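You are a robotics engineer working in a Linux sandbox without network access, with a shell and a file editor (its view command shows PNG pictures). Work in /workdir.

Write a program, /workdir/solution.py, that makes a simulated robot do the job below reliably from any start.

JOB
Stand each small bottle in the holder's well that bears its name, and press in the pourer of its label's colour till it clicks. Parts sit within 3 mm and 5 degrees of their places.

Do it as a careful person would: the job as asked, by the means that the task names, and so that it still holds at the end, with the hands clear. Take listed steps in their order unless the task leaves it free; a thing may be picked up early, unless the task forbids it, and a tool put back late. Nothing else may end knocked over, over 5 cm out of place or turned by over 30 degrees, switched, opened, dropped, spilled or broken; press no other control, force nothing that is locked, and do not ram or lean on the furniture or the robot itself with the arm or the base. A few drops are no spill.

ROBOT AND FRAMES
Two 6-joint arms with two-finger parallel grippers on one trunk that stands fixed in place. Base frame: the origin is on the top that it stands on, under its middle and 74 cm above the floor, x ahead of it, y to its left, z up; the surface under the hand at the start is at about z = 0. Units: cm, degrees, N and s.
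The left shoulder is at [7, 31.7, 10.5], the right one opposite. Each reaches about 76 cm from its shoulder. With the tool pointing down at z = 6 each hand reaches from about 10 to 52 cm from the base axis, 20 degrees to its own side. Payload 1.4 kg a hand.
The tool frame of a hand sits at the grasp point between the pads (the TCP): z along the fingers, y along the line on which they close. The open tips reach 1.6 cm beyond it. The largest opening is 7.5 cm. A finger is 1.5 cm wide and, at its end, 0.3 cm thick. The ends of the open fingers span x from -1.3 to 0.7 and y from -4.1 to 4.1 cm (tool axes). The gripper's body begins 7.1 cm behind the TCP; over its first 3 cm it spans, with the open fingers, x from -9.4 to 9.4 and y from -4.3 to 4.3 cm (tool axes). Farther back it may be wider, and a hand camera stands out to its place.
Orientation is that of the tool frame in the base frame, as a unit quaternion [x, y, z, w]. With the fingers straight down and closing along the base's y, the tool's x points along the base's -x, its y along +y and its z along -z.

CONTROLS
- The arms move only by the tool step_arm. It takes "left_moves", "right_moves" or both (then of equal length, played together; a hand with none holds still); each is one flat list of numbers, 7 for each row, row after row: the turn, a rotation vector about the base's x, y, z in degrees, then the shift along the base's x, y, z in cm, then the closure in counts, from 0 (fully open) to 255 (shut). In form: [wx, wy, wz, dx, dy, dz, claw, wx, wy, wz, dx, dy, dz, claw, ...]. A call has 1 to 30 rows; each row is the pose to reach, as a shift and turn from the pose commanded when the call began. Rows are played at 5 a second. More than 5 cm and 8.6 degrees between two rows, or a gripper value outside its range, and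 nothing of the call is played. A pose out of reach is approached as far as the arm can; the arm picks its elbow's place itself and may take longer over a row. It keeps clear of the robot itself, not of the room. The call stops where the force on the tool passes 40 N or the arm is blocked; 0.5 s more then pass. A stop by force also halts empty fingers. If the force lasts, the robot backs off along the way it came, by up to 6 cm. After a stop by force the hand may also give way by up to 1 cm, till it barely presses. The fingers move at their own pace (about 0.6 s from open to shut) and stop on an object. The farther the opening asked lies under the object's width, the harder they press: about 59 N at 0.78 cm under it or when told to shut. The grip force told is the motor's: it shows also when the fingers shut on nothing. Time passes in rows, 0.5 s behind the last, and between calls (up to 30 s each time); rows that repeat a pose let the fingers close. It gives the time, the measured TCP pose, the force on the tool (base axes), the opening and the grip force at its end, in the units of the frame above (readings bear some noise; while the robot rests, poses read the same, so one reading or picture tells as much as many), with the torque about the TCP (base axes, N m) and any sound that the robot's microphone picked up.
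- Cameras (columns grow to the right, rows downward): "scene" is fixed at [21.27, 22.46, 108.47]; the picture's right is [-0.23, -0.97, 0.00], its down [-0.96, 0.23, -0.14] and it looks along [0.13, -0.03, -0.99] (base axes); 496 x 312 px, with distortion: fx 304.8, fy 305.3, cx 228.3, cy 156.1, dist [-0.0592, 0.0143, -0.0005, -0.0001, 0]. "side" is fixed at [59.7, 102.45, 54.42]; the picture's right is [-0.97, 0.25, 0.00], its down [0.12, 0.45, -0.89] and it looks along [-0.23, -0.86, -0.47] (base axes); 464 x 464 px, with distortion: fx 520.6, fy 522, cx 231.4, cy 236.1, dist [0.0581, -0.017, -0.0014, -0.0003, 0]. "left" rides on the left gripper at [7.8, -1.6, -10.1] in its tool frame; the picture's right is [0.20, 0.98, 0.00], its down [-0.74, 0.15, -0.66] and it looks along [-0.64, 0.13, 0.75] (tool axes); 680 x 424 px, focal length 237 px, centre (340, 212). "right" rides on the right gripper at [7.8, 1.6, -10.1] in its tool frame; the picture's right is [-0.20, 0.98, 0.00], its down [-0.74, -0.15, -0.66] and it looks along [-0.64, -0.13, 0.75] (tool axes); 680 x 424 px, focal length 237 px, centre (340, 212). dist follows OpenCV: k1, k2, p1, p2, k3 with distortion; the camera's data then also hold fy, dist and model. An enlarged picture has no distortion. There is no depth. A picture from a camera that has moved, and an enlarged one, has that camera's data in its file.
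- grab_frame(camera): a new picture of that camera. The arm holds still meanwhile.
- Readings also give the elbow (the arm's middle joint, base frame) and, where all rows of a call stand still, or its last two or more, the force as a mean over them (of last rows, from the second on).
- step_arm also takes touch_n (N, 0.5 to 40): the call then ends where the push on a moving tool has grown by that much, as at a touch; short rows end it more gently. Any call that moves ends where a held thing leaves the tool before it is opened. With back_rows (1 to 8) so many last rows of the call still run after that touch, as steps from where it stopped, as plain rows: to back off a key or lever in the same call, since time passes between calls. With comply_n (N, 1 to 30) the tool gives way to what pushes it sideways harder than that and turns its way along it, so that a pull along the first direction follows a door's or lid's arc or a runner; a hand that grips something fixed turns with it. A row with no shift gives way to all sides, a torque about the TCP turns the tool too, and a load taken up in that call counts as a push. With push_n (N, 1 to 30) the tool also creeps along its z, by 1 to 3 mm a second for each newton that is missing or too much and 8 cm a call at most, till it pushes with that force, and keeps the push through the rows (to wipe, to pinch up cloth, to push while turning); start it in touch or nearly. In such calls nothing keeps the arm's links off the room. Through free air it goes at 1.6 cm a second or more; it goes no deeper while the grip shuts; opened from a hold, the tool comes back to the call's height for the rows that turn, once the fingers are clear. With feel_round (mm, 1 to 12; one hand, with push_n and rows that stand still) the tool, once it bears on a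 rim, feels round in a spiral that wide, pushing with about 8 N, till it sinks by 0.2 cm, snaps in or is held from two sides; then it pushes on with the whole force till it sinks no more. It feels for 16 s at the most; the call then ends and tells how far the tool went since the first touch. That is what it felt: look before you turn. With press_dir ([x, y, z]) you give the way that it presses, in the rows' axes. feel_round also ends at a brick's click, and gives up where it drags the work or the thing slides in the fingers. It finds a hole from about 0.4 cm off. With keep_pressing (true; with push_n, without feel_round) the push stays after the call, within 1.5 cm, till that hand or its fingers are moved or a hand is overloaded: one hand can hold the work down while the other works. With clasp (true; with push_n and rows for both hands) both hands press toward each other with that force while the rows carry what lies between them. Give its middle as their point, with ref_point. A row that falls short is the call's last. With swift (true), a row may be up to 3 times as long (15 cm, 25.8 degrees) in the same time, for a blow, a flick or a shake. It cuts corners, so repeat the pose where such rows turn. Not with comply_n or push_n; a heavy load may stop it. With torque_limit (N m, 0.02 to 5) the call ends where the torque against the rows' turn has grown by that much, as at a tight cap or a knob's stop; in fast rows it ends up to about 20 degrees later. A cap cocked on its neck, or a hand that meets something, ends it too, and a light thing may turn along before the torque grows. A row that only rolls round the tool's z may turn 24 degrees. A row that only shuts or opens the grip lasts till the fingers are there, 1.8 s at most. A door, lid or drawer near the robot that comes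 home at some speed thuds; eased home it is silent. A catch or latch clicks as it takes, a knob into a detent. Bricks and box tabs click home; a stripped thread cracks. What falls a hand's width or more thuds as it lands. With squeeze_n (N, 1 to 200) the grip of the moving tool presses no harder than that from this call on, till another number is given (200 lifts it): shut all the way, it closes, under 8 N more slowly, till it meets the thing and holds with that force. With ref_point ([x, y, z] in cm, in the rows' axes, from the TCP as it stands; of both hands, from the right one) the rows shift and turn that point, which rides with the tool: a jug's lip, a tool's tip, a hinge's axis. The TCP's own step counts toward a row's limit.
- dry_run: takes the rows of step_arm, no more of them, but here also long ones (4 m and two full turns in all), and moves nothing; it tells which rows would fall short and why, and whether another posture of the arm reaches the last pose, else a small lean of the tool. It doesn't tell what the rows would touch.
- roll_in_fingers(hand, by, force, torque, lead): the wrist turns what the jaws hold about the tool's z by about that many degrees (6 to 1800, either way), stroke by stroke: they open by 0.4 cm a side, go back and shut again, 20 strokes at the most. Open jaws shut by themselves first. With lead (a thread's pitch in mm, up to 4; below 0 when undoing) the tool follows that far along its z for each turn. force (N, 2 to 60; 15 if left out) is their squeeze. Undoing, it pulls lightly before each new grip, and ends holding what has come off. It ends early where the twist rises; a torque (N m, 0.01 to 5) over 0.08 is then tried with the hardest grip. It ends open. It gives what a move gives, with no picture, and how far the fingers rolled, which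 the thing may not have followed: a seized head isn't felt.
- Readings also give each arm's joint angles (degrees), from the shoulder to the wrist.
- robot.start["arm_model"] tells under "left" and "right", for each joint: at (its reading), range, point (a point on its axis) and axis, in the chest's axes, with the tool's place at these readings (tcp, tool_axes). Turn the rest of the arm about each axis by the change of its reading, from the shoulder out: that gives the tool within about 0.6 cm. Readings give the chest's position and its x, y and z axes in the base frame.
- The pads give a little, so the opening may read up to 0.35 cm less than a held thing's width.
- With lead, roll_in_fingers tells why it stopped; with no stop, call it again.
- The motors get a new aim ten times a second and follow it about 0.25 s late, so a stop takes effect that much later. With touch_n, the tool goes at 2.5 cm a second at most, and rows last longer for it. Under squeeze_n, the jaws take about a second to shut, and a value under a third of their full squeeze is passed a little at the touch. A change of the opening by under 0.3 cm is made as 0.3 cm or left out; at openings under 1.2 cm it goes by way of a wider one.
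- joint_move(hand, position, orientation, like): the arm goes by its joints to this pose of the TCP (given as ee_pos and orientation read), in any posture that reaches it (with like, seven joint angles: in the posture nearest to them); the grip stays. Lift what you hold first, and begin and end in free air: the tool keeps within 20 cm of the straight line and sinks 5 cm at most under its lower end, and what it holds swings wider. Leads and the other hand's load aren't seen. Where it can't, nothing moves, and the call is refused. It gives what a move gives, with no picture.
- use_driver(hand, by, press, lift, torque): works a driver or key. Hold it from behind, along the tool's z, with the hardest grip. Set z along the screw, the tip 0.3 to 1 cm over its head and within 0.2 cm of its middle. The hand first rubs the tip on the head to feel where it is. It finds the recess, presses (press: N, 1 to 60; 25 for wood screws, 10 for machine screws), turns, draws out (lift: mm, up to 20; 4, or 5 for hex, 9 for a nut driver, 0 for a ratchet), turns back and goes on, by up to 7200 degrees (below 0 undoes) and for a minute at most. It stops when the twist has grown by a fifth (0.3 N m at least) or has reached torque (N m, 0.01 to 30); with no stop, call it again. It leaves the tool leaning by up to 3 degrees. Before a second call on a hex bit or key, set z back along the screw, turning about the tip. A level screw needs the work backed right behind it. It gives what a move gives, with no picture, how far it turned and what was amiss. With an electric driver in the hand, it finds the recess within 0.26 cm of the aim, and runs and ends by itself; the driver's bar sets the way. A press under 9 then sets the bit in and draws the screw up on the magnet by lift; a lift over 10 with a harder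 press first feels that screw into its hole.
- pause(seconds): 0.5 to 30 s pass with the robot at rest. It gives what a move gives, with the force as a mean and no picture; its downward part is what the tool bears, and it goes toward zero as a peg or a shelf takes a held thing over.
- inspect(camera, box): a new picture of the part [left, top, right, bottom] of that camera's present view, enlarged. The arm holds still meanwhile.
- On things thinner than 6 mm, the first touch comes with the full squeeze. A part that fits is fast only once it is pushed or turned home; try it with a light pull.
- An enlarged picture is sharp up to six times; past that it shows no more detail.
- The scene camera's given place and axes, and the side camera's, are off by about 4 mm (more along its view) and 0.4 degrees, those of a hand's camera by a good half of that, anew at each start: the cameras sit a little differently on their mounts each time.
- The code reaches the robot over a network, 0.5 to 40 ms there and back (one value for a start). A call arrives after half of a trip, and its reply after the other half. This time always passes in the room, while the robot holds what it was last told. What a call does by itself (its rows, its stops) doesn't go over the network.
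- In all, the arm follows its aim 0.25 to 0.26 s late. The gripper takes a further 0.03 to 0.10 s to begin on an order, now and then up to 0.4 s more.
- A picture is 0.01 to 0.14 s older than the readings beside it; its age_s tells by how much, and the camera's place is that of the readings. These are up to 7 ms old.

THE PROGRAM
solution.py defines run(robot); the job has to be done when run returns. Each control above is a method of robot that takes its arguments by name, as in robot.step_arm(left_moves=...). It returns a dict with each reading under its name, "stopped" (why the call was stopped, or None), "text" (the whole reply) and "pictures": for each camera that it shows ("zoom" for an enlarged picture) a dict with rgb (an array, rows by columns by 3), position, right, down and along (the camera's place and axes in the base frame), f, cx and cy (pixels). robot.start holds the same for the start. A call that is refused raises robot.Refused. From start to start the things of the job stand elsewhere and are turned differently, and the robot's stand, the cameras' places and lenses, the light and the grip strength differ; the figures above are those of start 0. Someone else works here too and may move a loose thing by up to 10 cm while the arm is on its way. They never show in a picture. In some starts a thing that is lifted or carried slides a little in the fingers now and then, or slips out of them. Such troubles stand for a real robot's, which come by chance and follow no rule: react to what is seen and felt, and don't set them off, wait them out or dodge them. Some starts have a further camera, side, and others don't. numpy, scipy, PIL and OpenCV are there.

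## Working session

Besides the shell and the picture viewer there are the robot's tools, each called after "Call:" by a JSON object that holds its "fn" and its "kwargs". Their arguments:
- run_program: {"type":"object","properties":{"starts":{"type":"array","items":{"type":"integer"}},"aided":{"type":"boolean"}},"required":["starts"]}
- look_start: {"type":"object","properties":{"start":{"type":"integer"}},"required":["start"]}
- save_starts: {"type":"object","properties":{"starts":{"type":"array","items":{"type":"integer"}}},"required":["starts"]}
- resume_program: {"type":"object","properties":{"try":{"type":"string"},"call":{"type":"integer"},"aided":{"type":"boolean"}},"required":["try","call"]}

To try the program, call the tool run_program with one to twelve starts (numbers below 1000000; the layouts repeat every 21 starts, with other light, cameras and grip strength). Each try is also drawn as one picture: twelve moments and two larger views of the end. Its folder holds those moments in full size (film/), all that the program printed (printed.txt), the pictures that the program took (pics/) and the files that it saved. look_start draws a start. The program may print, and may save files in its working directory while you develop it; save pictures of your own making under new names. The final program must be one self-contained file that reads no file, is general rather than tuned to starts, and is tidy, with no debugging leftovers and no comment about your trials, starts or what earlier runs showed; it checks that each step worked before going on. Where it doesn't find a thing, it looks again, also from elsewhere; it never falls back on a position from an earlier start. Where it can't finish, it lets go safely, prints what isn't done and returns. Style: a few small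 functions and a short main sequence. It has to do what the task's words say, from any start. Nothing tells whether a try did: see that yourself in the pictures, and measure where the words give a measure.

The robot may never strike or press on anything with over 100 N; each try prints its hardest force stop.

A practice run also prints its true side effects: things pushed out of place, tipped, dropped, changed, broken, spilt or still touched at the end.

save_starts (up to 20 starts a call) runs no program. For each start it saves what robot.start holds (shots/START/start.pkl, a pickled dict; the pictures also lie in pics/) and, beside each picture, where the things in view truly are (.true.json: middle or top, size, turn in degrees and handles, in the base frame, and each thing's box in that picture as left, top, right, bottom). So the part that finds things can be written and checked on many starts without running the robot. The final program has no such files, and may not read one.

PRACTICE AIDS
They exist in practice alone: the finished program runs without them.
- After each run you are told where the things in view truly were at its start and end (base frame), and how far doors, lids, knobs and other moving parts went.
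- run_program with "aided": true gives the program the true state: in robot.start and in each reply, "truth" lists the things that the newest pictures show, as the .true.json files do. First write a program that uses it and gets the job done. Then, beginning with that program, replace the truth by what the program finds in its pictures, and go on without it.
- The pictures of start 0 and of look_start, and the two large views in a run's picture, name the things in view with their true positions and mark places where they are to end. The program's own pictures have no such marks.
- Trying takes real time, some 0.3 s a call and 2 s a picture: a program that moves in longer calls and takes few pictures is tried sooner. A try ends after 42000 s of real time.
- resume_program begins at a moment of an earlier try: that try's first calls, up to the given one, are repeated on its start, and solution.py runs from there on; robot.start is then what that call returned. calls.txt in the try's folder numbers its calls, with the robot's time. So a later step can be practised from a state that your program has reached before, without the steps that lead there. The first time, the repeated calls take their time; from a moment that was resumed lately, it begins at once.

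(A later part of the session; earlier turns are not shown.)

```bash
cd /workdir; cat src/a_geometry.py src/b_things.py src/c_arm.py
```

```text
"""Stand four bottles in their named wells and press a pourer of the same colour into each.

Lengths are in cm and angles in degrees. A pose is a 4 x 4 matrix in the base frame.
"""
import itertools
from collections import Counter, namedtuple
from contextlib import suppress
from dataclasses import dataclass

import cv2
import numpy as np
from numpy.linalg import inv, norm
from scipy.optimize import least_squares
from scipy.sparse.csgraph import dijkstra
from scipy.spatial.transform import Rotation

COLOURS = ("blue", "orange", "green", "red")  # in the leaflet's order
WELLS = (-12.75, -4.25, 4.25, 12.75)
HOLDER_TOP, WELL_FLOOR, WELL_RADIUS = 3.4, 1.0, 2.8
BLOCK_TOP = 2.8
MOUTH = 11.8  # above the bottle's foot
CORK, COLLAR = 2.0, 2.75  # the cork's length and the collar's middle, from the cork's end
UP = np.array([0.0, 0.0, 1.0])
RANDOM = np.random.default_rng(0)


class Setback(Exception):
    """A step did not work out; it can be tried anew after another look."""


class NoWay(Setback):
    """A step cannot be begun as things stand; nothing has been touched."""


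# ---------------------------------------------------------------- geometry

def pose(place=(0, 0, 0), turn=(0, 0, 0)):
    """A pose from a place and a rotation vector or matrix."""
    T = np.eye(4)
    T[:3, 3] = place
    T[:3, :3] = turn if np.ndim(turn) == 2 else cv2.Rodrigues(np.radians(np.array(turn, float)))[0]
    return T


def apply(T, points):
    return np.asarray(points) @ np.swapaxes(T[..., :3, :3], -1, -2) + (T[:3, 3] if T.ndim == 2 else T[:, None, :3, 3])


def nudged(T, change):
    """T, shifted by change[:3] and turned about its own origin by change[3:]."""
    return pose(T[:3, 3] + change[:3], change[3:]) @ pose(turn=T[:3, :3])


def gap(A, B):
    """The change that takes pose A to pose B."""
    return np.r_[B[:3, 3] - A[:3, 3], Rotation.from_matrix(B[:3, :3] @ A[:3, :3].T).as_rotvec(degrees=True)]


def raised(T, height):
    return pose(height * UP) @ T


def aligned(T, goal):
    """The pose with goal's place and axis that is turned least from T."""
    return pose(goal[:3, 3], Rotation.align_vectors([goal[:3, 2]], [T[:3, 2]])[0].as_matrix() @ T[:3, :3])


def unit(v):
    return v / (norm(v, axis=-1, keepdims=True) + 1e-9)


def tilt(T):
    return np.degrees(np.arccos(np.clip(T[2, 2], -1, 1)))


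def ramp(x, low, high):
    return np.clip((x - low) / (high - low), 0, 1)


def ring(radius, z, x=0.0, corners=32):
    a = (np.arange(corners) + 0.5) * 2 * np.pi / corners
    return np.c_[x + radius * np.cos(a), radius * np.sin(a), np.full(corners, z)]


def cuboid(xs, ys, zs):
    return np.array(list(itertools.product(xs, ys, zs)), float)


# ---------------------------------------------------------------- things

@dataclass(eq=False)
class Thing:
    kind: str
    pose: np.ndarray
    colour: object = None  # for the holder, the colours of its four name labels
    votes: object = 0  # for a pourer, what speaks for each turn of its spout, in steps of 10 degrees

    def __str__(self):
        return f"{self.colour} {self.kind}"

    def middle(self):
        return apply(self.pose, MIDDLES.get(self.kind, 0) * UP)


SEAT = pose((MOUTH - CORK) * UP)  # of a pourer, in its bottle's frame
LYING = pose((-COLLAR, 0, 1.5), (0, 90, 0))  # a pourer on the table
TABLE = Thing("level", pose())
CROWD = Thing("level", pose(MOUTH * UP))  # above it, nothing is in the way that has yet to be found


def outlines(thing):
    """The convex patches that a thing shows: corners, shade, 1 if that is inside, else -1, and any roughness."""
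    c = thing.colour
    if thing.kind == "bottle":
        return [(np.r_[ring(2.73, 2.5), ring(2.73, 6.85)], c, 1), (ring(2.73, 6.85), c, -1),
                (np.r_[ring(1.28, 9.52), ring(1.28, 10.8)], c, 1), (ring(1.28, 10.8), c, -1)]
    if thing.kind == "pourer":
        return [(np.r_[ring(1.4, 2.0), ring(1.515, 2.1), ring(1.515, 3.4), ring(1.4, 3.5)], c, 1, 0.05),
                (np.r_[ring(0.58, 0.0), ring(0.615, 0.25), ring(0.615, CORK)], "dark", 1)]
    if thing.kind == "block":
        return [(cuboid((-10, 10), (-2.5, 2.5), (0, BLOCK_TOP)), "slate", 1)]
    if thing.kind == "fingers":
        return [(FINGER * [1, side, 1], "slate", 1) for side in (-1, 1)]
    if thing.kind == "leaflet":
        return [(np.array([[x, y, z] for x in (-21, 21) for y, z in ((0, 0.3), (15.1, 26.5))]), "paper", 1)]
    patches = []
    for x, label, ends in zip(WELLS, c, ((-17.5, -8.5), (-8.5, 0), (0, 8.5), (8.5, 17.5))):
        patches += [(cuboid((x - 3.6, x + 3.6), (-5.7, -3.6), [HOLDER_TOP]), label, 1),
                    (cuboid(ends, (-6, 4), [HOLDER_TOP]), "wood", 1),
                    (ring(WELL_RADIUS, HOLDER_TOP - 0.25, x), "wood", -1)]
    return patches


def moved(thing, change):
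    """A thing's pose after a shift and a turn about its middle."""
    middle = pose(MIDDLES.get(thing.kind, 0) * UP)
    return nudged(thing.pose @ middle, change) @ inv(middle)


MIDDLES = {"pourer": COLLAR, "bottle": 6}
FINGER = np.array([(0.6, 3.76, 1.5), (0.6, 4, 1.45), (0.65, 4.41, -1), (-0.8, 3.76, 1.2), (-4.15, 3.76, -3.5)])
SPOUT = np.c_[[0, 0, 0.08, 0.22, 0.38, 0.55, 0.85, 1.12, 1.36], np.zeros(9), np.linspace(4.1, 7.7, 9)]
SPOUT_RADII = np.linspace(0.42, 0.26, 9)[:, None]
RESTS = ((1.5, 90), (2.65, 68), (3.65, 0), (4.6, 90), (13.6, 0), (15, 0))  # a pourer's collar height and tilt
BALLS = {  # x, y, z, radius: stand-ins for a carried thing
    "bottle": np.array([[0, 0, 6.5, 2.9], [0, 0, 3, 2.9], [0, 0, 10.7, 1.5]]
                       + [[*p, 0.8] for p in ring(2.0, 0.8, corners=8)]),
    "pourer": np.array([[0, 0, 0.7, 0.75], [0, 0, COLLAR, 1.5], [0, 0, 4.7, 0.6], [0.5, 0, 6.3, 0.6],
                        [1.3, 0, 7.6, 0.5]])}


def solid(local, middle, half):
    """Distance of points from a box (three half sizes) or an upright cylinder (radius, half height)."""
    d = np.abs(local - middle)
    if len(half) == 2:
        d = np.stack([np.hypot(d[..., 0], d[..., 1]), d[..., 2]], -1)
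    d = d - half
    return norm(np.maximum(d, 0), axis=-1) + np.minimum(d.max(-1), 0)


def distance(thing, points):
    """Distance of points from a thing's surface."""
    p = apply(inv(thing.pose), points)
    if thing.kind == "bottle":
        return np.min([solid(p, (0, 0, 4.2), (2.75, 4.2)), solid(p, (0, 0, 8.6), (2.0, 0.4)),
                       solid(p, (0, 0, 10), (1.3, 1.8))], axis=0)
    if thing.kind == "pourer":
        return np.min([solid(p, (0, 0, 1), (0.77, 1)), solid(p, (0, 0, COLLAR), (1.5, 0.75))]
                      + [norm(p - point, axis=-1) - 0.45 for point in SPOUT[::2]], axis=0)
    if thing.kind == "block":
        return solid(p, (0, 0, 1.4), (10, 2.5, 1.4))
    if thing.kind == "leaflet":
        return np.minimum(solid(apply(pose(turn=(30, 0, 0)), p), (0, 10, 15), (21.5, 10.3, 16)), 16 - p[..., 1])
    if thing.kind == "level":
        return p[..., 2]
    if thing.kind == "pole":
        return np.minimum(solid(p, (0, 0, 5), (4.8, 5)), solid(p, (-1.5, 0, 50), (3.5, 50)))
    if thing.kind == "arm":
        return solid(p, (18, 0, 25), (28, 7, 25))
    off_well = np.hypot(np.abs(np.abs(p[..., 0]) - 8.5) - 4.25, p[..., 1])
    hollow = np.minimum(WELL_RADIUS - off_well, p[..., 2] - WELL_FLOOR)
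    return np.maximum(solid(p, (0, -1, 0), (17.5, 5, HOLDER_TOP)), hollow)


# ---------------------------------------------------------------- the arm

# Joints: swivel, shoulder, elbow, wrist pitch, wrist yaw, roll. At zero the forearm is level and the tool
# points down. For each: its axis and its place in the link before it.
JOINTS = ((2, (0, 0, 0)), (1, (2, 0, 0)), (1, (0, 0, 26.4)), (1, (24.5, 0, 6)), (0, (0, 0, -7.4)), (2, (0, 0, 0)))
TOOL = pose((-4.4, 0, -16.63), (0, 180, 0))
LOWEST, HIGHEST = np.array([-146, -70, -80, -160, -86, -116]), np.array([146, 110, 75, -4, 86, 116])
SWEEP = np.array([0.6, 0.6, 0.5, 0.35, 0.3, 0.2])  # cm that the hand goes for each degree of a joint
SOFTNESS = 32.8 / np.array([80, 80, 80, 10, 10, 10])  # degrees of yield for each N cm of work per degree
PROBES = np.r_[np.zeros((1, 6)), np.eye(6)]  # each joint turned by a degree
FULL_OPENING = 7.5


def link_poses(base, q):
    """Poses of the six links and the tool, for one set of joint angles or many."""
    q, T, poses = np.radians(q), base, []
    for (axis, place), angle in zip(JOINTS, q.T):
        step = np.tile(pose(place), q.shape[:-1] + (1, 1))
        i, j = (axis + 1) % 3, (axis + 2) % 3
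        step[..., i, i] = step[..., j, j] = np.cos(angle)
        step[..., j, i], step[..., i, j] = np.sin(angle), -np.sin(angle)
        T = T @ step
        poses.append(T)
    return poses + [T @ TOOL]


def joint_angles(base, tool):
    """Joint angles for one tool pose or many; nan where it is too far."""
    W = inv(base) @ tool @ inv(TOOL)
    x, y, z = W[..., :3, 3].T
    swivel = np.arctan2(y, x)
    c, s = np.cos(swivel)[..., None], np.sin(swivel)[..., None]
    ahead, across = c * W[..., 0, :3] + s * W[..., 1, :3], c * W[..., 1, :3] - s * W[..., 0, :3]
    pitch = np.arctan2(ahead[..., 2], W[..., 2, 2])
    r, h = np.hypot(x, y) - 2 + 7.4 * np.sin(pitch), z + 7.4 * np.cos(pitch)
    upper, fore, span = 26.4, np.hypot(24.5, 6), np.hypot(r, h)
    with np.errstate(invalid="ignore"):
        shoulder = np.arctan2(r, h) - np.arccos((upper ** 2 + span ** 2 - fore ** 2) / (2 * upper * span))
        elbow = np.arccos((span ** 2 - upper ** 2 - fore ** 2) / (2 * upper * fore)) - np.arctan2(24.5, 6)
    return np.degrees(np.stack([swivel, shoulder, elbow, pitch - shoulder - elbow,
                                -np.arcsin(np.clip(across[..., 2], -1, 1)),
                                np.arctan2(across[..., 0], across[..., 1])], -1))


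def slack(q):
    """Degrees that are left to the nearest end of a joint's range."""
    return np.nan_to_num(np.minimum(q - LOWEST, HIGHEST - q).min(-1), nan=-99)


def hand_balls(opening, lens):
    """Balls (x, y, z, radius) that fill the hand, with more to spare the farther they are from the tips."""
    balls = [(x, side * (opening / 2 + r), z, r) for side in (-1, 1) for z, r, xs in (
        (1.45, 0.15, (-0.55, 0.55)), (0.3, 0.28, (-1.7, -0.6, 0.45)), (-1.2, 0.48, (-3, -1.4, 0.25)),
        (-3, 0.72, (-4.4, -2.2, 0)), (-5, 1.0, (-6.2, -3.2, -0.3)), (-6.4, 1.15, (-8.3, -5.7, -3, -0.4))) for x in xs]
    balls += [(*p, 1.5) for p in cuboid((-8, -5.5, -3, -0.5), (-3, 0, 3), [-8.4])]
    balls += [(-4.4, 0, z, 3.1) for z in (-11.5, -14.5, -17)]
    balls += [(x, lens[1, 3] * x / 8, -11.3, r) for x, r in ((1.5, 0.8), (4, 0.8), (6.5, 0.8), (8.8, 1.6))]
    balls = np.array(balls)
    balls[:, 3] += 0.08 * (1.45 - balls[:, 2])
    return balls


LINK_BALLS = [np.array([(0, 0, -7, 5.5), (1, 0, 0, 5.5)]), np.array([(0, 0, z, 4.2) for z in (6, 11, 16, 21, 26)]),
              np.array([(x, 0, 6, 4.2) for x in (3, 8, 13, 18, 24)]), np.array([(4, 0, -3, 4.0), (6.8, 0, -7.4, 5.0)])]


class Arm:
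    """One arm, with what is known of its errors. Its joint angles are those that the motors read."""

    def __init__(self, robot, hand):
        self.robot, self.hand, self.side = robot, hand, 1 if hand == "right" else -1
        start = robot.start
        self.base = pose(np.array(start["chest position"]) + [*start["arm_model"][hand]["point"][0][:2], 0])
        self.errors = np.zeros(15)  # of the joints' zeros, of the base's place and of the hand's pose
        self.drift = np.eye(4)  # what the last look has shown beyond these
        self.lag = np.outer([-1, 1], [0.25, 0.8, 0.8, 0.6, 0.65, 0.7])  # aim less reading, falling and rising
        self.claw, self.load, self.burden = 0, None, 0.0
        self.clicks = []  # where the hand was at each click
        self.read(start)
        self.aim = self.q.copy()
        self.lens = inv(self.tool()) @ View(start["pictures"][hand]).pose

    def read(self, reply):
        a = reply[self.hand + "_joint angles"]
        q = np.array([self.side * a[0], a[1], a[3] - 90, a[4] - 90, self.side * (90 - a[5]), -self.side * a[6]])
        places = link_poses(self.base, q + PROBES)[-1][:, :3, 3]
        self.q = q + (reply[self.hand + "_ee_pos"] - places[0]) @ np.linalg.pinv(places[1:] - places[0])
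        self.opening = reply[self.hand + "_opening"]
        self.force = np.array(reply.get(self.hand + "_mean force", reply[self.hand + "_contact_force"]))
        self.reply = reply
        if any(sound in str(reply.get("heard")) for sound in ("snap", "click")):
            self.clicks.append(self.tool()[:3, 3])

    def tool(self, q=None):
        """Where the tool truly is, or would be at the joint angles q."""
        e = self.errors
        q = self.q if q is None else q
        return link_poses(pose(e[6:9]) @ self.base, q + e[:6])[-1] @ pose(e[9:12], e[12:]) @ self.drift

    def solve(self, tool):
        e = self.errors
        return joint_angles(pose(e[6:9]) @ self.base, tool @ inv(pose(e[9:12], e[12:]) @ self.drift)) - e[:6]

    def rooms(self, qs, things, opening, load=None):
        """For each set of joint angles: the room in the joints' ranges, round the hand, and to each thing."""
        fit = slack(qs) > -3
        rooms = np.full((len(qs), len(things) + 2), -9.0)
        if fit.any():
            links = link_poses(pose(self.errors[6:9]) @ self.base, qs[fit] + self.errors[:6])
            tool, balls = self.tool(qs[fit]), hand_balls(opening, self.lens)
            if load:
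                balls = np.r_[balls, np.c_[apply(load.pose, BALLS[load.kind][:, :3]), BALLS[load.kind][:, 3]]]
            groups = [*zip(links, LINK_BALLS), (tool, balls)]
            points = np.hstack([apply(T, group[:, :3]) for T, group in groups])
            radii = np.concatenate([group[:, 3] for _, group in groups])
            own, hand = slice(0, 7), slice(-len(balls), None)
            apart = norm(points[:, hand, None] - points[:, None, own], axis=-1) - radii[own]
            rooms[fit] = np.transpose([slack(qs[fit]) + 2, (apart.min(2) - radii[hand]).min(1)]
                                      + [(distance(thing, points[:, 4:]) - radii[4:]).min(1) for thing in things])
        return rooms

    def clearance(self, qs, things, opening):
        return self.rooms(qs, things, opening).min(1)

    def give(self, q):
        """How far each joint yields to what bears down on the tool."""
        heights = link_poses(self.base, q + PROBES)[-1][:, 2, 3]
        return self.burden * (heights[0] - heights[1:]) * SOFTNESS

    def play(self, aims):
        """Send one row for each set of joint angles."""
        for first in range(0, len(aims), 30):
            batch = np.array(aims[first:first + 30])
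            origin = link_poses(self.base, self.aim)[-1]
            rows = [[*g[3:], *g[:3], self.claw] for g in (gap(origin, T) for T in link_poses(self.base, batch)[-1])]
            try:
                self.read(self.robot.step_arm(**{self.hand + "_moves": np.ravel(rows).tolist()}))
            except self.robot.Refused as refusal:
                raise Setback(f"a move was refused: {refusal}") from None
            self.aim = batch[-1]
            if self.reply["stopped"]:
                self.aim = self.q.copy()
                raise Setback(f"the arm was stopped: {self.reply['stopped']}")

    def follow(self, path, speed=3.5):
        """Go through the joint angles of a path at up to speed cm a row, leading each joint by its friction."""
        path = np.vstack([self.q, path])
        lead, aims = np.clip(self.aim - self.q + self.give(self.q), *self.lag), [self.aim]
        for before, q in zip(path, path[1:]):
            lead = np.where(q - before > 0.01, self.lag[1], np.where(q - before < -0.01, self.lag[0], lead))
            aims += steps(aims[-1], q + lead - self.give(q))
        aims = np.clip(aims, LOWEST - 2, HIGHEST + 2)
        tools = link_poses(self.base, aims)[-1]
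        lengths = [max(norm(g[:3]) / speed, norm(g[3:]) / (2 * speed), 1e-6) for g in map(gap, tools, tools[1:])]
        done = np.r_[0, np.cumsum(lengths)]
        pace = np.minimum(1, 0.4 * np.minimum(np.arange(1, done[-1] + 3), np.arange(1, done[-1] + 3)[::-1]))
        marks = np.cumsum(pace) * done[-1] / pace.sum()
        self.play(list(np.array([np.interp(marks, done, joint) for joint in aims.T]).T) + [aims[-1]])
        self.learn(path[-1] - path[max(len(path) - 4, 0)], 0.6)

    def learn(self, change, rate):
        """Note how far the joints that have just made a change trail their aims."""
        way = (change > 0).astype(int)
        trail = np.clip(self.aim - self.q + self.give(self.q), -2, 2)
        news = rate * (np.abs(change) > 0.05) * (trail - self.lag[way, range(6)])
        self.lag += np.where(way == [[0], [1]], news, -0.5 * news)

    def held(self, q=None):
        """The pose of the load, or of the tool if there is none."""
        return self.tool(q) @ self.load.pose if self.load else self.tool(q)

    def settle(self, goal, within=0.1, tries=6, learning=0.6):
        """Bring the load or the tool to a pose close by. Each joint that moves adds scatter, so few are used."""
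        choices = np.array(list(itertools.product((0, 1), repeat=6)))[:, None]
        for _ in range(tries):
            misses = np.array([gap(T, goal) for T in self.held(self.q + PROBES)]) * [1, 1, 0.6, 0.05, 0.05, 0.02]
            slopes = (misses[0] - misses[1:]).T * choices
            changes = np.linalg.pinv(slopes, 0.003) @ misses[0]
            left = misses[0] - (slopes @ changes[..., None])[..., 0]
            best = ((left ** 2).sum(1) + 0.025 * (slopes ** 2).sum((1, 2)) + 2e-4 * (changes ** 2).sum(1)).argmin()
            if norm(misses[0]) < within or not best:
                break
            change = changes[best]
            aim = self.q + change + np.where(change < 0, *self.lag) - self.give(self.q)
            aim = np.where(choices[best, 0], aim, self.aim)
            self.play(steps(self.aim, aim, 6) + [aim])
            self.learn(change, learning)

    def glide(self, tool, speed=1.5):
        """Move the tool along a straight line."""
        path = self.solve(line(self.tool(), tool))[1:]
        if slack(path).min() < -2:
            raise Setback("a pose is out of reach")
        self.follow(path, speed)

    def bear(self, q, force):
        """Stay at the joint angles q and press straight down with a force."""
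        self.burden = -force
        aim = q + self.lag.mean(0) - self.give(q)
        self.play(steps(self.aim, aim) + [aim] * 2)

    def grip(self, opening):
        self.claw = round(255 * (1 - opening / FULL_OPENING))
        self.play([self.aim] * 5)


def steps(start, goal, least=1):
    """Joint angles up to 2 degrees apart that lead to goal."""
    return list(np.linspace(start, goal, int(np.abs(goal - start).max() / 2) + least + 1)[1:])


def line(A, B):
    """Poses about 1 cm apart from A to B."""
    change = gap(A, B)
    count = int(max(norm(change[:3]), norm(change[3:]) / 4)) + 2
    return np.array([nudged(A, share * change) for share in np.linspace(0, 1, count)])


def route(nodes, tolls, scale, joints_of, rooms_of):
    """The cheapest free path from the first node to the second, by way of the others, as joint angles."""
    rooms = rooms_of(joints_of(nodes))
    keep = (rooms.min(1) > 2) | (np.arange(len(nodes)) < 2)
    nodes, tolls, rooms = nodes[keep], tolls[keep], np.minimum(rooms[keep] - 0.3, 1.5)
    lengths = norm((nodes[:, None] - nodes) * scale, axis=-1) + 3
    cost, paths = lengths * (1 + tolls[:, None] + tolls), {}
    while True:
        before = dijkstra(cost, directed=False, indices=0, return_predecessors=True)[1]
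        if before[1] < 0 or len(paths) > 600:
            raise Setback("no free way was found")
        stops = [1]
        while stops[0]:
            stops.insert(0, before[stops[0]])
        legs = list(zip(stops, stops[1:]))
        for a, b in legs:
            if (a, b) not in paths:
                gone = np.linspace(0, lengths[a, b], int(lengths[a, b] / 1.5) + 2)[:, None]
                qs = paths[a, b] = joints_of(nodes[a] + gone / gone[-1] * (nodes[b] - nodes[a]))
                needed = np.minimum(1.5, np.minimum(rooms[a] + gone / 8, rooms[b] + gone[::-1] / 8))
                if (rooms_of(qs) < needed).any() or np.abs(np.diff(qs, axis=0)).max() > 30:
                    cost[a, b] = cost[b, a] = 0
        if all(cost[leg] for leg in legs):
            return np.vstack([paths[leg][1:] for leg in legs])


def travel(arm, goal, things):
    """Take the hand, and a pourer in it, to the joint angles goal, rather over things than between them."""
    nodes = arm.q + np.clip(RANDOM.uniform(-0.3, 1.3, (500, 1)), 0, 1) * (goal - arm.q)
    nodes += RANDOM.normal([0, -32, -8, -36, 0, 0], [16, 24, 24, 32, 26, 26], (500, 6)) * RANDOM.random((500, 1))
    nodes = np.vstack([arm.q, goal, nodes])
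    arm.follow(route(nodes, ramp(arm.tool(nodes)[:, 2, 3], 16, 8), SWEEP, lambda qs: qs,
                     lambda qs: arm.rooms(qs, things, arm.opening, arm.load)))
    arm.drift = np.eye(4)


def carry(arm, goal, things):
    """Take an upright bottle to the tool pose goal, without tipping it and as low as the way allows."""
    def polar(tool):
        foot = (tool @ arm.load.pose)[:3, 3]
        heading = heading_of(arm, foot)
        swing = (np.degrees(np.arctan2(-tool[0, 1], tool[1, 1])) - heading + 180) % 360 - 180
        return np.array([heading, norm((foot - arm.base[:3, 3])[:2]), foot[2], swing])

    def frame(node):
        return pose([*arm.base[:2, 3], 0], node[0] * UP) @ pose((node[1], 0, node[2]), node[3] * UP)

    ends = np.array([polar(arm.tool()), polar(goal)])
    held = inv(frame(ends[1])) @ goal
    nodes = ends[0] + RANDOM.random((600, 1)) * (ends[1] - ends[0]) + RANDOM.normal(0, [12, 8, 0, 15], (600, 4))
    nodes[:, 2] = 2.5 + 16 * RANDOM.random(600) ** 2
    arm.follow(route(np.vstack([ends, nodes]), np.zeros(602), [0.65, 1, 2, 0.3],
                     lambda nodes: arm.solve(np.array([frame(node) for node in nodes]) @ held),
                     lambda qs: arm.rooms(qs, things, arm.opening, arm.load)), 2.5)
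    arm.drift = np.eye(4)


def heading_of(arm, point):
    x, y = (point - arm.base[:3, 3])[:2]
    return np.degrees(np.arctan2(y, x))
```

```bash
cd /workdir; cat src/d_seeing.py src/e_looking.py
```

```text
# ---------------------------------------------------------------- seeing

HUES = {  # hue, its tolerance, and the saturations between which the shade comes in
    "blue": (221, 25, 0.2, 0.4), "green": (115, 38, 0.15, 0.35), "red": (358, 9, 0.35, 0.55),
    "orange": (23, 7, 0.42, 0.68), "wood": (34, 8, 0.15, 0.3)}


def likeness(rgb, shade):
    """How well each pixel shows a shade, from 0 to 1."""
    h, s, v = cv2.split(cv2.cvtColor(rgb, cv2.COLOR_RGB2HSV))
    if shade == "dark":
        return ramp(v, 0.55, 0.15) * ramp(s * v, 0.12, 0.05)
    if shade == "slate":
        red, _, blue = cv2.split(rgb)
        return ramp((red - blue) / (red + blue + 0.15), 0.14, 0.02) * ramp(v, 0.65, 0.42) * ramp(s * v, 0.2, 0.12)
    if shade == "paper":
        return ramp(v, 0.4, 0.75) * ramp(s, 0.4, 0.25)
    hue, width, pale, full = HUES[shade]
    like = ramp(np.abs((h - hue + 180) % 360 - 180), width + 7, width) * ramp(s, pale, full) * ramp(v, 0.04, 0.1)
    return like * np.minimum(1.6 * v, 1 + v / 2) if shade == "wood" else like


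class View:
    """A picture with its camera."""

    def __init__(self, picture):
        self.rgb = picture["rgb"].astype(np.float32) / 255
        self.size = np.array(self.rgb.shape[1::-1])
        axes = np.array([picture["right"], picture["down"], picture["along"]]).T
        self.pose = pose(picture["position"], Rotation.from_matrix(axes).as_matrix())
        self.f = np.array([picture["f"], picture.get("fy", picture["f"])])
        self.centre = np.array([picture["cx"], picture["cy"]]) - 0.5
        self.bend = picture.get("dist", (0, 0))
        self.on_hand, self.blurred = False, {}

    def pixels(self, local):
        """Pixels of points that are given in the camera's frame."""
        xy = local[..., :2] / np.maximum(local[..., 2:], 0.01)
        r2 = np.minimum((xy ** 2).sum(-1, keepdims=True), 2)
        return self.centre + self.f * xy * (1 + self.bend[0] * r2 + self.bend[1] * r2 ** 2)

    def project(self, points):
        return self.pixels(apply(inv(self.pose), points))

    def holds(self, uv, margin=0):
        return ((uv >= margin) & (uv <= self.size - 1 - margin)).all(-1)

    def sample(self, uv, blur):
        if blur not in self.blurred:
            self.blurred[blur] = cv2.GaussianBlur(self.rgb, (0, 0), blur)
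        return cv2.remap(self.blurred[blur], uv.astype(np.float32), None, cv2.INTER_LINEAR,
                         borderMode=cv2.BORDER_REPLICATE)

    def tint(self, points, shade):
        uv = self.project(points)
        return likeness(self.sample(uv, 1.0), shade) * self.holds(uv)


def find_edges(view, corners, reach, shade, sign, roughness=0.0):
    """Seek a patch's edge within reach cm of its outline; corners are in the camera's frame.

    Gives a function from the corners to the edge's misses, and a weight for each miss.
    """
    uv = view.pixels(corners)
    if corners[:, 2].min() < 1 or (uv.max(0) < 0).any() or (uv.min(0) > view.size).any():
        return None
    a = cv2.convexHull(uv.astype(np.float32), returnPoints=False).ravel()
    b = np.roll(a, -1)
    run = np.cumsum(norm(uv[b] - uv[a], axis=1) + 1e-6)
    marks = np.arange(2, run[-1], max(4, run[-1] / 120))
    k = np.searchsorted(run, marks)
    a, b = a[k], b[k]
    back = ((run[k] - marks) / (norm(uv[b] - uv[a], axis=1) + 1e-6))[:, None]
    keep = view.holds(uv[a] * back + uv[b] * (1 - back), 4)
    if not keep.any():
        return None
    a, b, back = a[keep], b[keep], back[keep]
    spots, outward = uv[a] * back + uv[b] * (1 - back), sign * unit(uv[b] - uv[a])[:, ::-1] * [1, -1]
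    span = reach * view.f[0] / corners[:, 2].mean()
    step = max(1, round(span / 10))
    half = max(2, int(span / step))
    rgb = view.sample(spots[:, None] + step * np.arange(-half - 3, half + 4)[:, None] * outward[:, None], 0.7 * step)
    like = likeness(rgb, shade)
    contrast = norm(rgb[:, 4:-2] - rgb[:, 2:-4], axis=2) / (norm(rgb[:, 3:-3], axis=2) + 0.15)
    score = contrast * np.clip((like[:, :-6] + like[:, 1:-5] - like[:, 5:-1] - like[:, 6:]) / 2, 0, 1)
    best = np.clip((score * np.exp(-0.7 * np.linspace(-1, 1, 2 * half + 1) ** 2)).argmax(1), 1, 2 * half - 1)
    low, peak, high = (contrast[range(len(best)), best + i] for i in (-1, 0, 1))
    shift = best - half + np.clip((high - low) / np.maximum(4 * peak - 2 * low - 2 * high, 1e-6), -1, 1)
    found, scatter = (spots * outward).sum(1) + step * shift, max(0.6, span / 6, span * roughness / reach)

    def misses(moved):
        uv = view.pixels(moved)
        return (((uv[a] * back + uv[b] * (1 - back)) * outward).sum(1) - found) / scatter

    return misses, ramp(score[range(len(best)), best], 0.01, 0.05)


def fit_outlines(views, things, arrange, spread, reaches):
    """Fit unknowns x, expected within spread of zero, to the things' outlines in the views.

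    arrange(x) gives the cameras' poses and the things' poses. Returns x, its covariance and, for each view
    and thing, the share of each patch's outline that was seen where it belongs.
    """
    spread = np.array(spread, float)
    patches = [outlines(thing) for thing in things]
    keys = [(v, t, p) for v in range(len(views)) for t in range(len(things)) for p in range(len(patches[t]))]

    def corners(x, wanted):
        cameras, poses = arrange(x)
        seen_from = [[inv(C) @ T for T in poses] for C in cameras]
        return [apply(seen_from[v][t], patches[t][p][0]) for v, t, p in wanted]

    x, firmness = np.zeros(len(spread)), np.diag(spread ** -2)
    shares = [np.zeros((len(views), len(p))) for p in patches]
    for reach in reaches:
        edges = {(v, t, p): find_edges(views[v], c, reach, *patches[t][p][1:])
                 for (v, t, p), c in zip(keys, corners(x, keys))}
        edges = {key: edge for key, edge in edges.items() if edge}
        if not edges:
            return x, inv(firmness), shares
        tried = np.array([np.concatenate([misses(c) for (misses, _), c in zip(edges.values(), corners(x + d, edges))])
                          for d in np.r_[np.zeros((1, len(x))), 1e-3 * np.eye(len(x))]])
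        miss, slope = tried[0], (tried[1:] - tried[0]).T / 1e-3
        trust, step = np.concatenate([weight for _, weight in edges.values()]), np.zeros(len(x))
        for width in (6, 4, 3, 2, 1.5, 1.5):
            weight = 0.25 * trust / (1 + ((miss + slope @ step) / width) ** 2) ** 2
            firmness = slope.T @ (slope * weight[:, None]) + np.diag(spread ** -2)
            step = -np.linalg.solve(firmness, slope.T @ (weight * miss) + x / spread ** 2)
        x = x + step
    hits = np.split(trust * (np.abs(miss + slope @ step) < 2.5), np.cumsum([len(w) for _, w in edges.values()]))
    for (v, t, p), hit in zip(edges, hits):
        shares[t][v, p] = hit.sum() / max(len(hit), 12)
    return x, inv(firmness), shares


def narrowing(reach, last):
    return np.r_[reach, np.geomspace(reach, last, 6), last]


def locate(views, thing, spread, reach, last=0.15):
    """Fit one thing's pose, with the cameras where they are; gives the shares of its outlines seen."""
    x, _, shares = fit_outlines(views, [thing], lambda x: ([v.pose for v in views], [moved(thing, x)]),
                                spread, narrowing(reach, last))
    thing.pose = moved(thing, x)
    return shares[0]


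GRID = np.stack(np.meshgrid(np.arange(-20, 100.0), np.arange(-90, 90.0), [0.0], indexing="ij"), -1)[:, :, 0]


def scan(views, probes, yaws):
    """The pose on the table at which probes (x, y, z, shade, weight) score best."""
    maps = {(z, shade): sum(view.tint(GRID + z * UP, shade) for view in views)
            for z, shade in {probe[2:4] for probe in probes}}
    best = (-np.inf, None)
    for yaw in yaws:
        turn = pose(turn=yaw * UP)
        score = sum(weight * np.roll(maps[z, shade], -np.rint(apply(turn, (x, y, 0))[:2]).astype(int), (0, 1))
                    for x, y, z, shade, weight in probes)
        if score.max() > best[0]:
            best = (score.max(), pose(GRID.reshape(-1, 3)[score.argmax()]) @ turn)
    return best[1]


def match(views, corners, shade, poses, lid=None):
    """For each pose, how well the views show a patch's shade inside its outline, but for a lid, and not round it."""
    ways, score = ring(1, 0, corners=12)[:, :2], np.zeros(len(poses))
    for view in views:
        seen = inv(view.pose) @ poses
        middle = apply(seen, [corners.mean(0)])[:, 0]
        shown = np.flatnonzero(view.holds(view.pixels(middle)) & (middle[:, 2] > 5))
        if len(shown):
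            uv = view.pixels(apply(seen[shown], corners))
            rim = np.take_along_axis(uv, (ways @ uv.transpose(0, 2, 1)).argmax(2)[..., None], 1)
            inner = np.hstack([rim + share * (uv.mean(1, keepdims=True) - rim) for share in (0.15, 0.35, 0.6)])
            outer = rim + ways * 0.5 * view.f[0] / middle[shown, 2, None, None]
            bare = np.ones(inner.shape[:2])
            if lid is not None:
                bare = (inner @ ways.T > (view.pixels(apply(seen[shown], lid)) @ ways.T).max(1)[:, None]).any(2)
            inside = (likeness(view.sample(inner, 0.7), shade) * bare).sum(1) / np.maximum(bare.sum(1), 12)
            score[shown] += np.maximum(inside - likeness(view.sample(outer, 0.7), shade).mean(1), 0) ** 2
    return score


def spout_match(views, poses):
    """For each pose of a pourer, along how many cm of its spout the views show an edge on both sides."""
    score = 0
    for view in views:
        local = apply(inv(view.pose) @ poses, SPOUT)
        uv, scale = view.pixels(local), view.f[0] / np.maximum(local[..., 2:], 5)
        along, step, edges = np.gradient(uv, axis=1), max(1, round(0.12 * scale.mean())), []
        for across in (unit(along)[..., ::-1] * [side, -side] for side in (-1, 1)):
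            inner, outer = (view.sample(uv + across * (SPOUT_RADII * scale + d), 0.7 * step) for d in (-step, step))
            edges.append(ramp(norm(inner - outer, axis=-1) / (norm(inner + outer, axis=-1) / 2 + 0.15), 0, 0.15))
        score += ((np.min(edges, 0) - 0.4) * view.holds(uv) * norm(along / scale, axis=-1)).sum(1)
    return score


def shifted(T, shifts):
    poses = np.tile(T, (len(shifts), 1, 1))
    poses[:, :3, 3] += shifts
    return poses


def turn_spout(views, pourer):
    """Turn a pourer about its axis till its bent spout lies where these and earlier views show it."""
    poses = pourer.pose @ np.array([pose(turn=spin * UP) for spin in range(0, 360, 10)])
    votes = pourer.votes + spout_match(views, poses)
    best = np.where(apply(poses, SPOUT)[:, -1, 2] > 0.35, votes, -np.inf).argmax()
    pourer.pose, pourer.votes = poses[best], np.roll(votes, -best)


def likely_places(views, corners, shade, points, count, lid=None):
    """The few points, well apart, about which a patch is seen best."""
    if len(points):
        points = points[np.max([view.tint(points[None] + corners.mean(0), shade)[0] for view in views], 0) > 0.15]
    score = match(views, corners, shade, shifted(pose(), points), lid)
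    while count and score.max(initial=0) > 0.05:
        best, count = points[score.argmax()], count - 1
        score[norm(points - best, axis=1) < 3] = 0
        near = best + cuboid(*[np.linspace(-0.75, 0.75, 7)] * 2, [0])
        yield near[match(views, corners, shade, shifted(pose(), near), lid).argmax()]


def spot_bottle(views, colour, places, others):
    """The bottle of this colour that the views show best at one of the places, and how sure that is."""
    found = [(None, 0)]
    label, lid = (patch[0][::2] for patch in outlines(Thing("bottle", pose(), colour))[:2])
    for place in likely_places(views, label, colour, places, 3, lid):
        bottle = Thing("bottle", pose(place), colour)
        if min(distance(other, place + UP * 2) for other in others if other.kind == "holder") < 2:
            bottle.pose[2, 3] = WELL_FLOOR
        shares = locate(views, bottle, (1, 1, 0.01, 0.01, 0.01, 0.01), 1, 0.3)
        found.append((bottle, (shares[:, 0] ** 2 + shares[:, 0] * shares[:, 2]).sum()))
    return max(found, key=lambda pair: pair[1])


def spot_pourer(views, colour, places, others):
    """The same for a pourer, in any of the ways in which it can rest among the others."""
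    found = [(None, 0)]
    collar, cork = (patch[0][::3] for patch in outlines(Thing("pourer", pose(), colour)))
    ball = np.r_[ring(1.3, 0, corners=8), ring(0.9, 0.9, corners=8), ring(0.9, -0.9, corners=8)]
    for height, lean in RESTS:
        points = places + height * UP
        room = np.min([distance(other, points) for other in others], 0)
        points = points[(room > 0.3) & (room < (np.inf if height < 2 else 3))]
        for point in likely_places(views, ball, colour, points, 2):
            poses = np.array([pose(point, yaw * UP) @ pose(turn=(0, lean, 0)) @ pose(-COLLAR * UP, spin * UP)
                              for yaw in range(0, 360, 12 if lean else 360) for spin in range(0, 360, 60)])
            score = match(views, collar, colour, poses) + match(views, cork, "dark", poses)
            pourer = Thing("pourer", poses[(score + 0.1 * spout_match(views, poses)).argmax()], colour)
            shares = locate(views, pourer, (0.5, 0.5, 0.1, 1, 1, 6), 0.6, 0.2)
            turn_spout(views, pourer)
            filled = [match([view], collar, colour, pourer.pose[None])[0] for view in views]
            found.append((pourer, shares[:, 0] ** 2 @ filled))
    return max(found, key=lambda pair: pair[1])


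def spot_block(views, *_):
    """The same for the black block with its row of holes."""
    probes = [(x, y, BLOCK_TOP, "slate", 1) for x in (-9, -5, 0, 5, 9) for y in (-2, 0, 2)]
    probes += [(x, y, BLOCK_TOP, "slate", -1) for x in (-9, -5, 0, 5, 9) for y in (-4, 4)]
    probes += [(x, y, BLOCK_TOP, "slate", -1) for x in (-11.5, 11.5) for y in (-1, 1)]
    block = Thing("block", scan(views, probes, range(0, 180, 4)))
    return block, (locate(views, block, (2, 2, 0.01, 0.01, 0.01, 8), 1.5, 0.3)[:, 0] ** 2).sum()


SPOTTERS = {"bottle": spot_bottle, "pourer": spot_pourer, "block": spot_block}


# ---------------------------------------------------------------- looking

def box_round(view, point, radius):
    """The box in a whole picture that holds a ball, moved in from the picture's borders."""
    local = apply(inv(view.pose), point)
    half = np.clip(radius * view.f[0] * norm(local) / local[2] ** 2 / view.size[1], 1 / 12, 0.49) * view.size
    middle = np.clip(view.pixels(local), half, view.size - half)
    return [int(b) for b in (*(middle - half), *(middle + half))]


def hand_views(arm, *balls):
    """The hand camera's whole picture, and an enlarged one of each ball (point, radius)."""
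    views = [View(arm.robot.grab_frame(camera=arm.hand)["pictures"][arm.hand])]
    views[0].pose = arm.tool() @ arm.lens
    for point, radius in balls:
        box = box_round(views[0], point, radius)
        views.append(View(arm.robot.inspect(camera=arm.hand, box=box)["pictures"]["zoom"]))
        views[-1].pose = views[0].pose
    return views


def look(arm, views, spreads, hand_spread, reach, last=0.1):
    """Correct the hand's pose, and those of things, by the hand camera's views.

    spreads tells for each thing how far it may be off (None: not at all); for the load, in the tool's axes.
    Gives the shares of each thing's outlines that were seen, and the covariance of the hand's pose.
    """
    things, tool = list(spreads), arm.tool()
    loose = [thing for thing in things if spreads[thing] is not None]

    def changed(x):
        changes = dict(zip(loose, x[6:].reshape(-1, 6)))
        return {thing: moved(thing, changes[thing]) if thing in changes else thing.pose for thing in things}

    def arrange(x):
        hand = nudged(tool, x[:6])
        return [hand @ arm.lens] * len(views), [hand @ T if t is arm.load else T for t, T in changed(x).items()]

    spread = np.concatenate([np.repeat(hand_spread, 3)] + [spreads[thing] for thing in loose])
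    x, covariance, shares = fit_outlines(views, things, arrange, spread, narrowing(reach, last))
    for thing, T in changed(x).items():
        thing.pose = T
    arm.drift = arm.drift @ inv(tool) @ nudged(tool, x[:6])
    for view in views:
        view.pose = arm.tool() @ arm.lens
    return dict(zip(things, shares)), covariance[:6, :6]


def leaning(place, heading, lean, roll=0, sideways=0):
    """A tool pose whose fingers point down, swung toward a heading by lean."""
    return (pose(place, heading * UP) @ pose(turn=(0, -lean, 0)) @ pose(turn=(sideways, 0, 0))
            @ pose(turn=roll * UP) @ pose(turn=(0, 180, 0)))


def lookout(arm, heading, reach=16, height=24, lean=24, roll=0, sideways=0):
    """Joint angles that hold the hand above everything on the table."""
    place = apply(pose([*arm.base[:2, 3], 0], heading * UP), (reach, 0, height))
    return arm.solve(leaning(place, heading, lean, roll, sideways))


def find_holder(views):
    probes = [(x + dx, -4.65, HOLDER_TOP, colour, 1) for x, colour in zip(WELLS, COLOURS) for dx in (-3, 0, 3)]
    probes += [(x, y, HOLDER_TOP, "wood", 0.3) for x in (-16.5, -8.5, 0, 8.5, 16.5) for y in (-2, 0.5, 3)]
    probes += [(x, -1, HOLDER_TOP, colour, -1) for x, colour in zip(WELLS, COLOURS) if colour != "orange"]
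    return Thing("holder", scan(views, probes, range(-180, 1, 3)), COLOURS)


def find_leaflet(views, holder):
    heights = [(15.1 * share, 26.5 * share) for share in (0.06, 0.3, 0.6)]
    probes = [(x, y, z, "paper", 1) for x in (-19.5, -10, 0, 10, 19.5) for y, z in heights]
    probes += [(x, y, z, "paper", -1) for x in (-22.5, 22.5) for y, z in heights]
    probes += [(x, -1.5, 0, "paper", -1) for x in (-19.5, -10, 0, 10, 19.5)]
    facing = np.degrees(np.arctan2(holder.pose[1, 0], holder.pose[0, 0]))
    leaflet = Thing("leaflet", scan(views, probes, facing + np.arange(-45, 46, 3)))
    locate(views, leaflet, (2, 2, 0.3, 0.3, 0.3, 4), 2, 0.4)
    return leaflet


def fit_errors(arm, views, sightings):
    """Fit the camera's place on the hand to the fingers in its views, and the arm's errors to its sightings."""
    lens = arm.lens
    x = fit_outlines(views, [Thing("fingers", pose())], lambda x: ([nudged(lens, x)] * len(views), [pose()]),
                     [0.25] * 6, narrowing(0.7, 0.12))[0]
    arm.lens, arm.drift = nudged(lens, x * [1, 1, 1, 0, 0, 0]), np.eye(4)
    spread = np.repeat([2.5, 2.5, 0.8, 0.12, 0.3], 3)

    def misses(x):
        arm.errors = x * spread
        return np.concatenate([x] + [firmness @ gap(arm.tool(q), camera @ inv(arm.lens))
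                                     for q, camera, firmness in sightings])

    arm.errors = least_squares(misses, np.zeros(15), loss="soft_l1", f_scale=3).x * spread


def calibrate(arm, holder, things):
    """Find the arm's errors by looking at the holder from several postures."""
    middle = holder.pose[:3, 3]
    heading, reach = heading_of(arm, middle), norm((middle - arm.base[:3, 3])[:2])
    views, sightings = [], []
    for turn, nearer, lean, roll, sideways in ((0, 12, 24, 0, 0), (20, 4, 25, -80, 0), (15, 8, 30, -30, -30),
                                               (0, 14, 50, 0, 0), (-15, 8, 30, 30, 30), (-20, 4, 25, 80, 0)):
        goal = lookout(arm, heading + turn, max(reach - nearer, 18), 22, lean, roll, sideways)
        if arm.clearance(goal[None], things, FULL_OPENING)[0] > 1.5:
            travel(arm, goal, things)
            views += hand_views(arm)
            look(arm, views[-1:], {holder: None}, (1.5, 4), 3, 0.5)
            shares, covariance = look(arm, views[-1:], {holder: None}, (1.5, 4), 0.6, 0.2)
            if shares[holder].sum() > 3:
                firmness = np.linalg.cholesky(inv(covariance + np.diag(np.repeat([0.05, 0.15], 3) ** 2))).T
                sightings.append((arm.q, views[-1].pose, firmness))
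            fit_errors(arm, views, sightings)
    if len(sightings) < 3:
        raise Setback("the hand camera does not show the holder")
```

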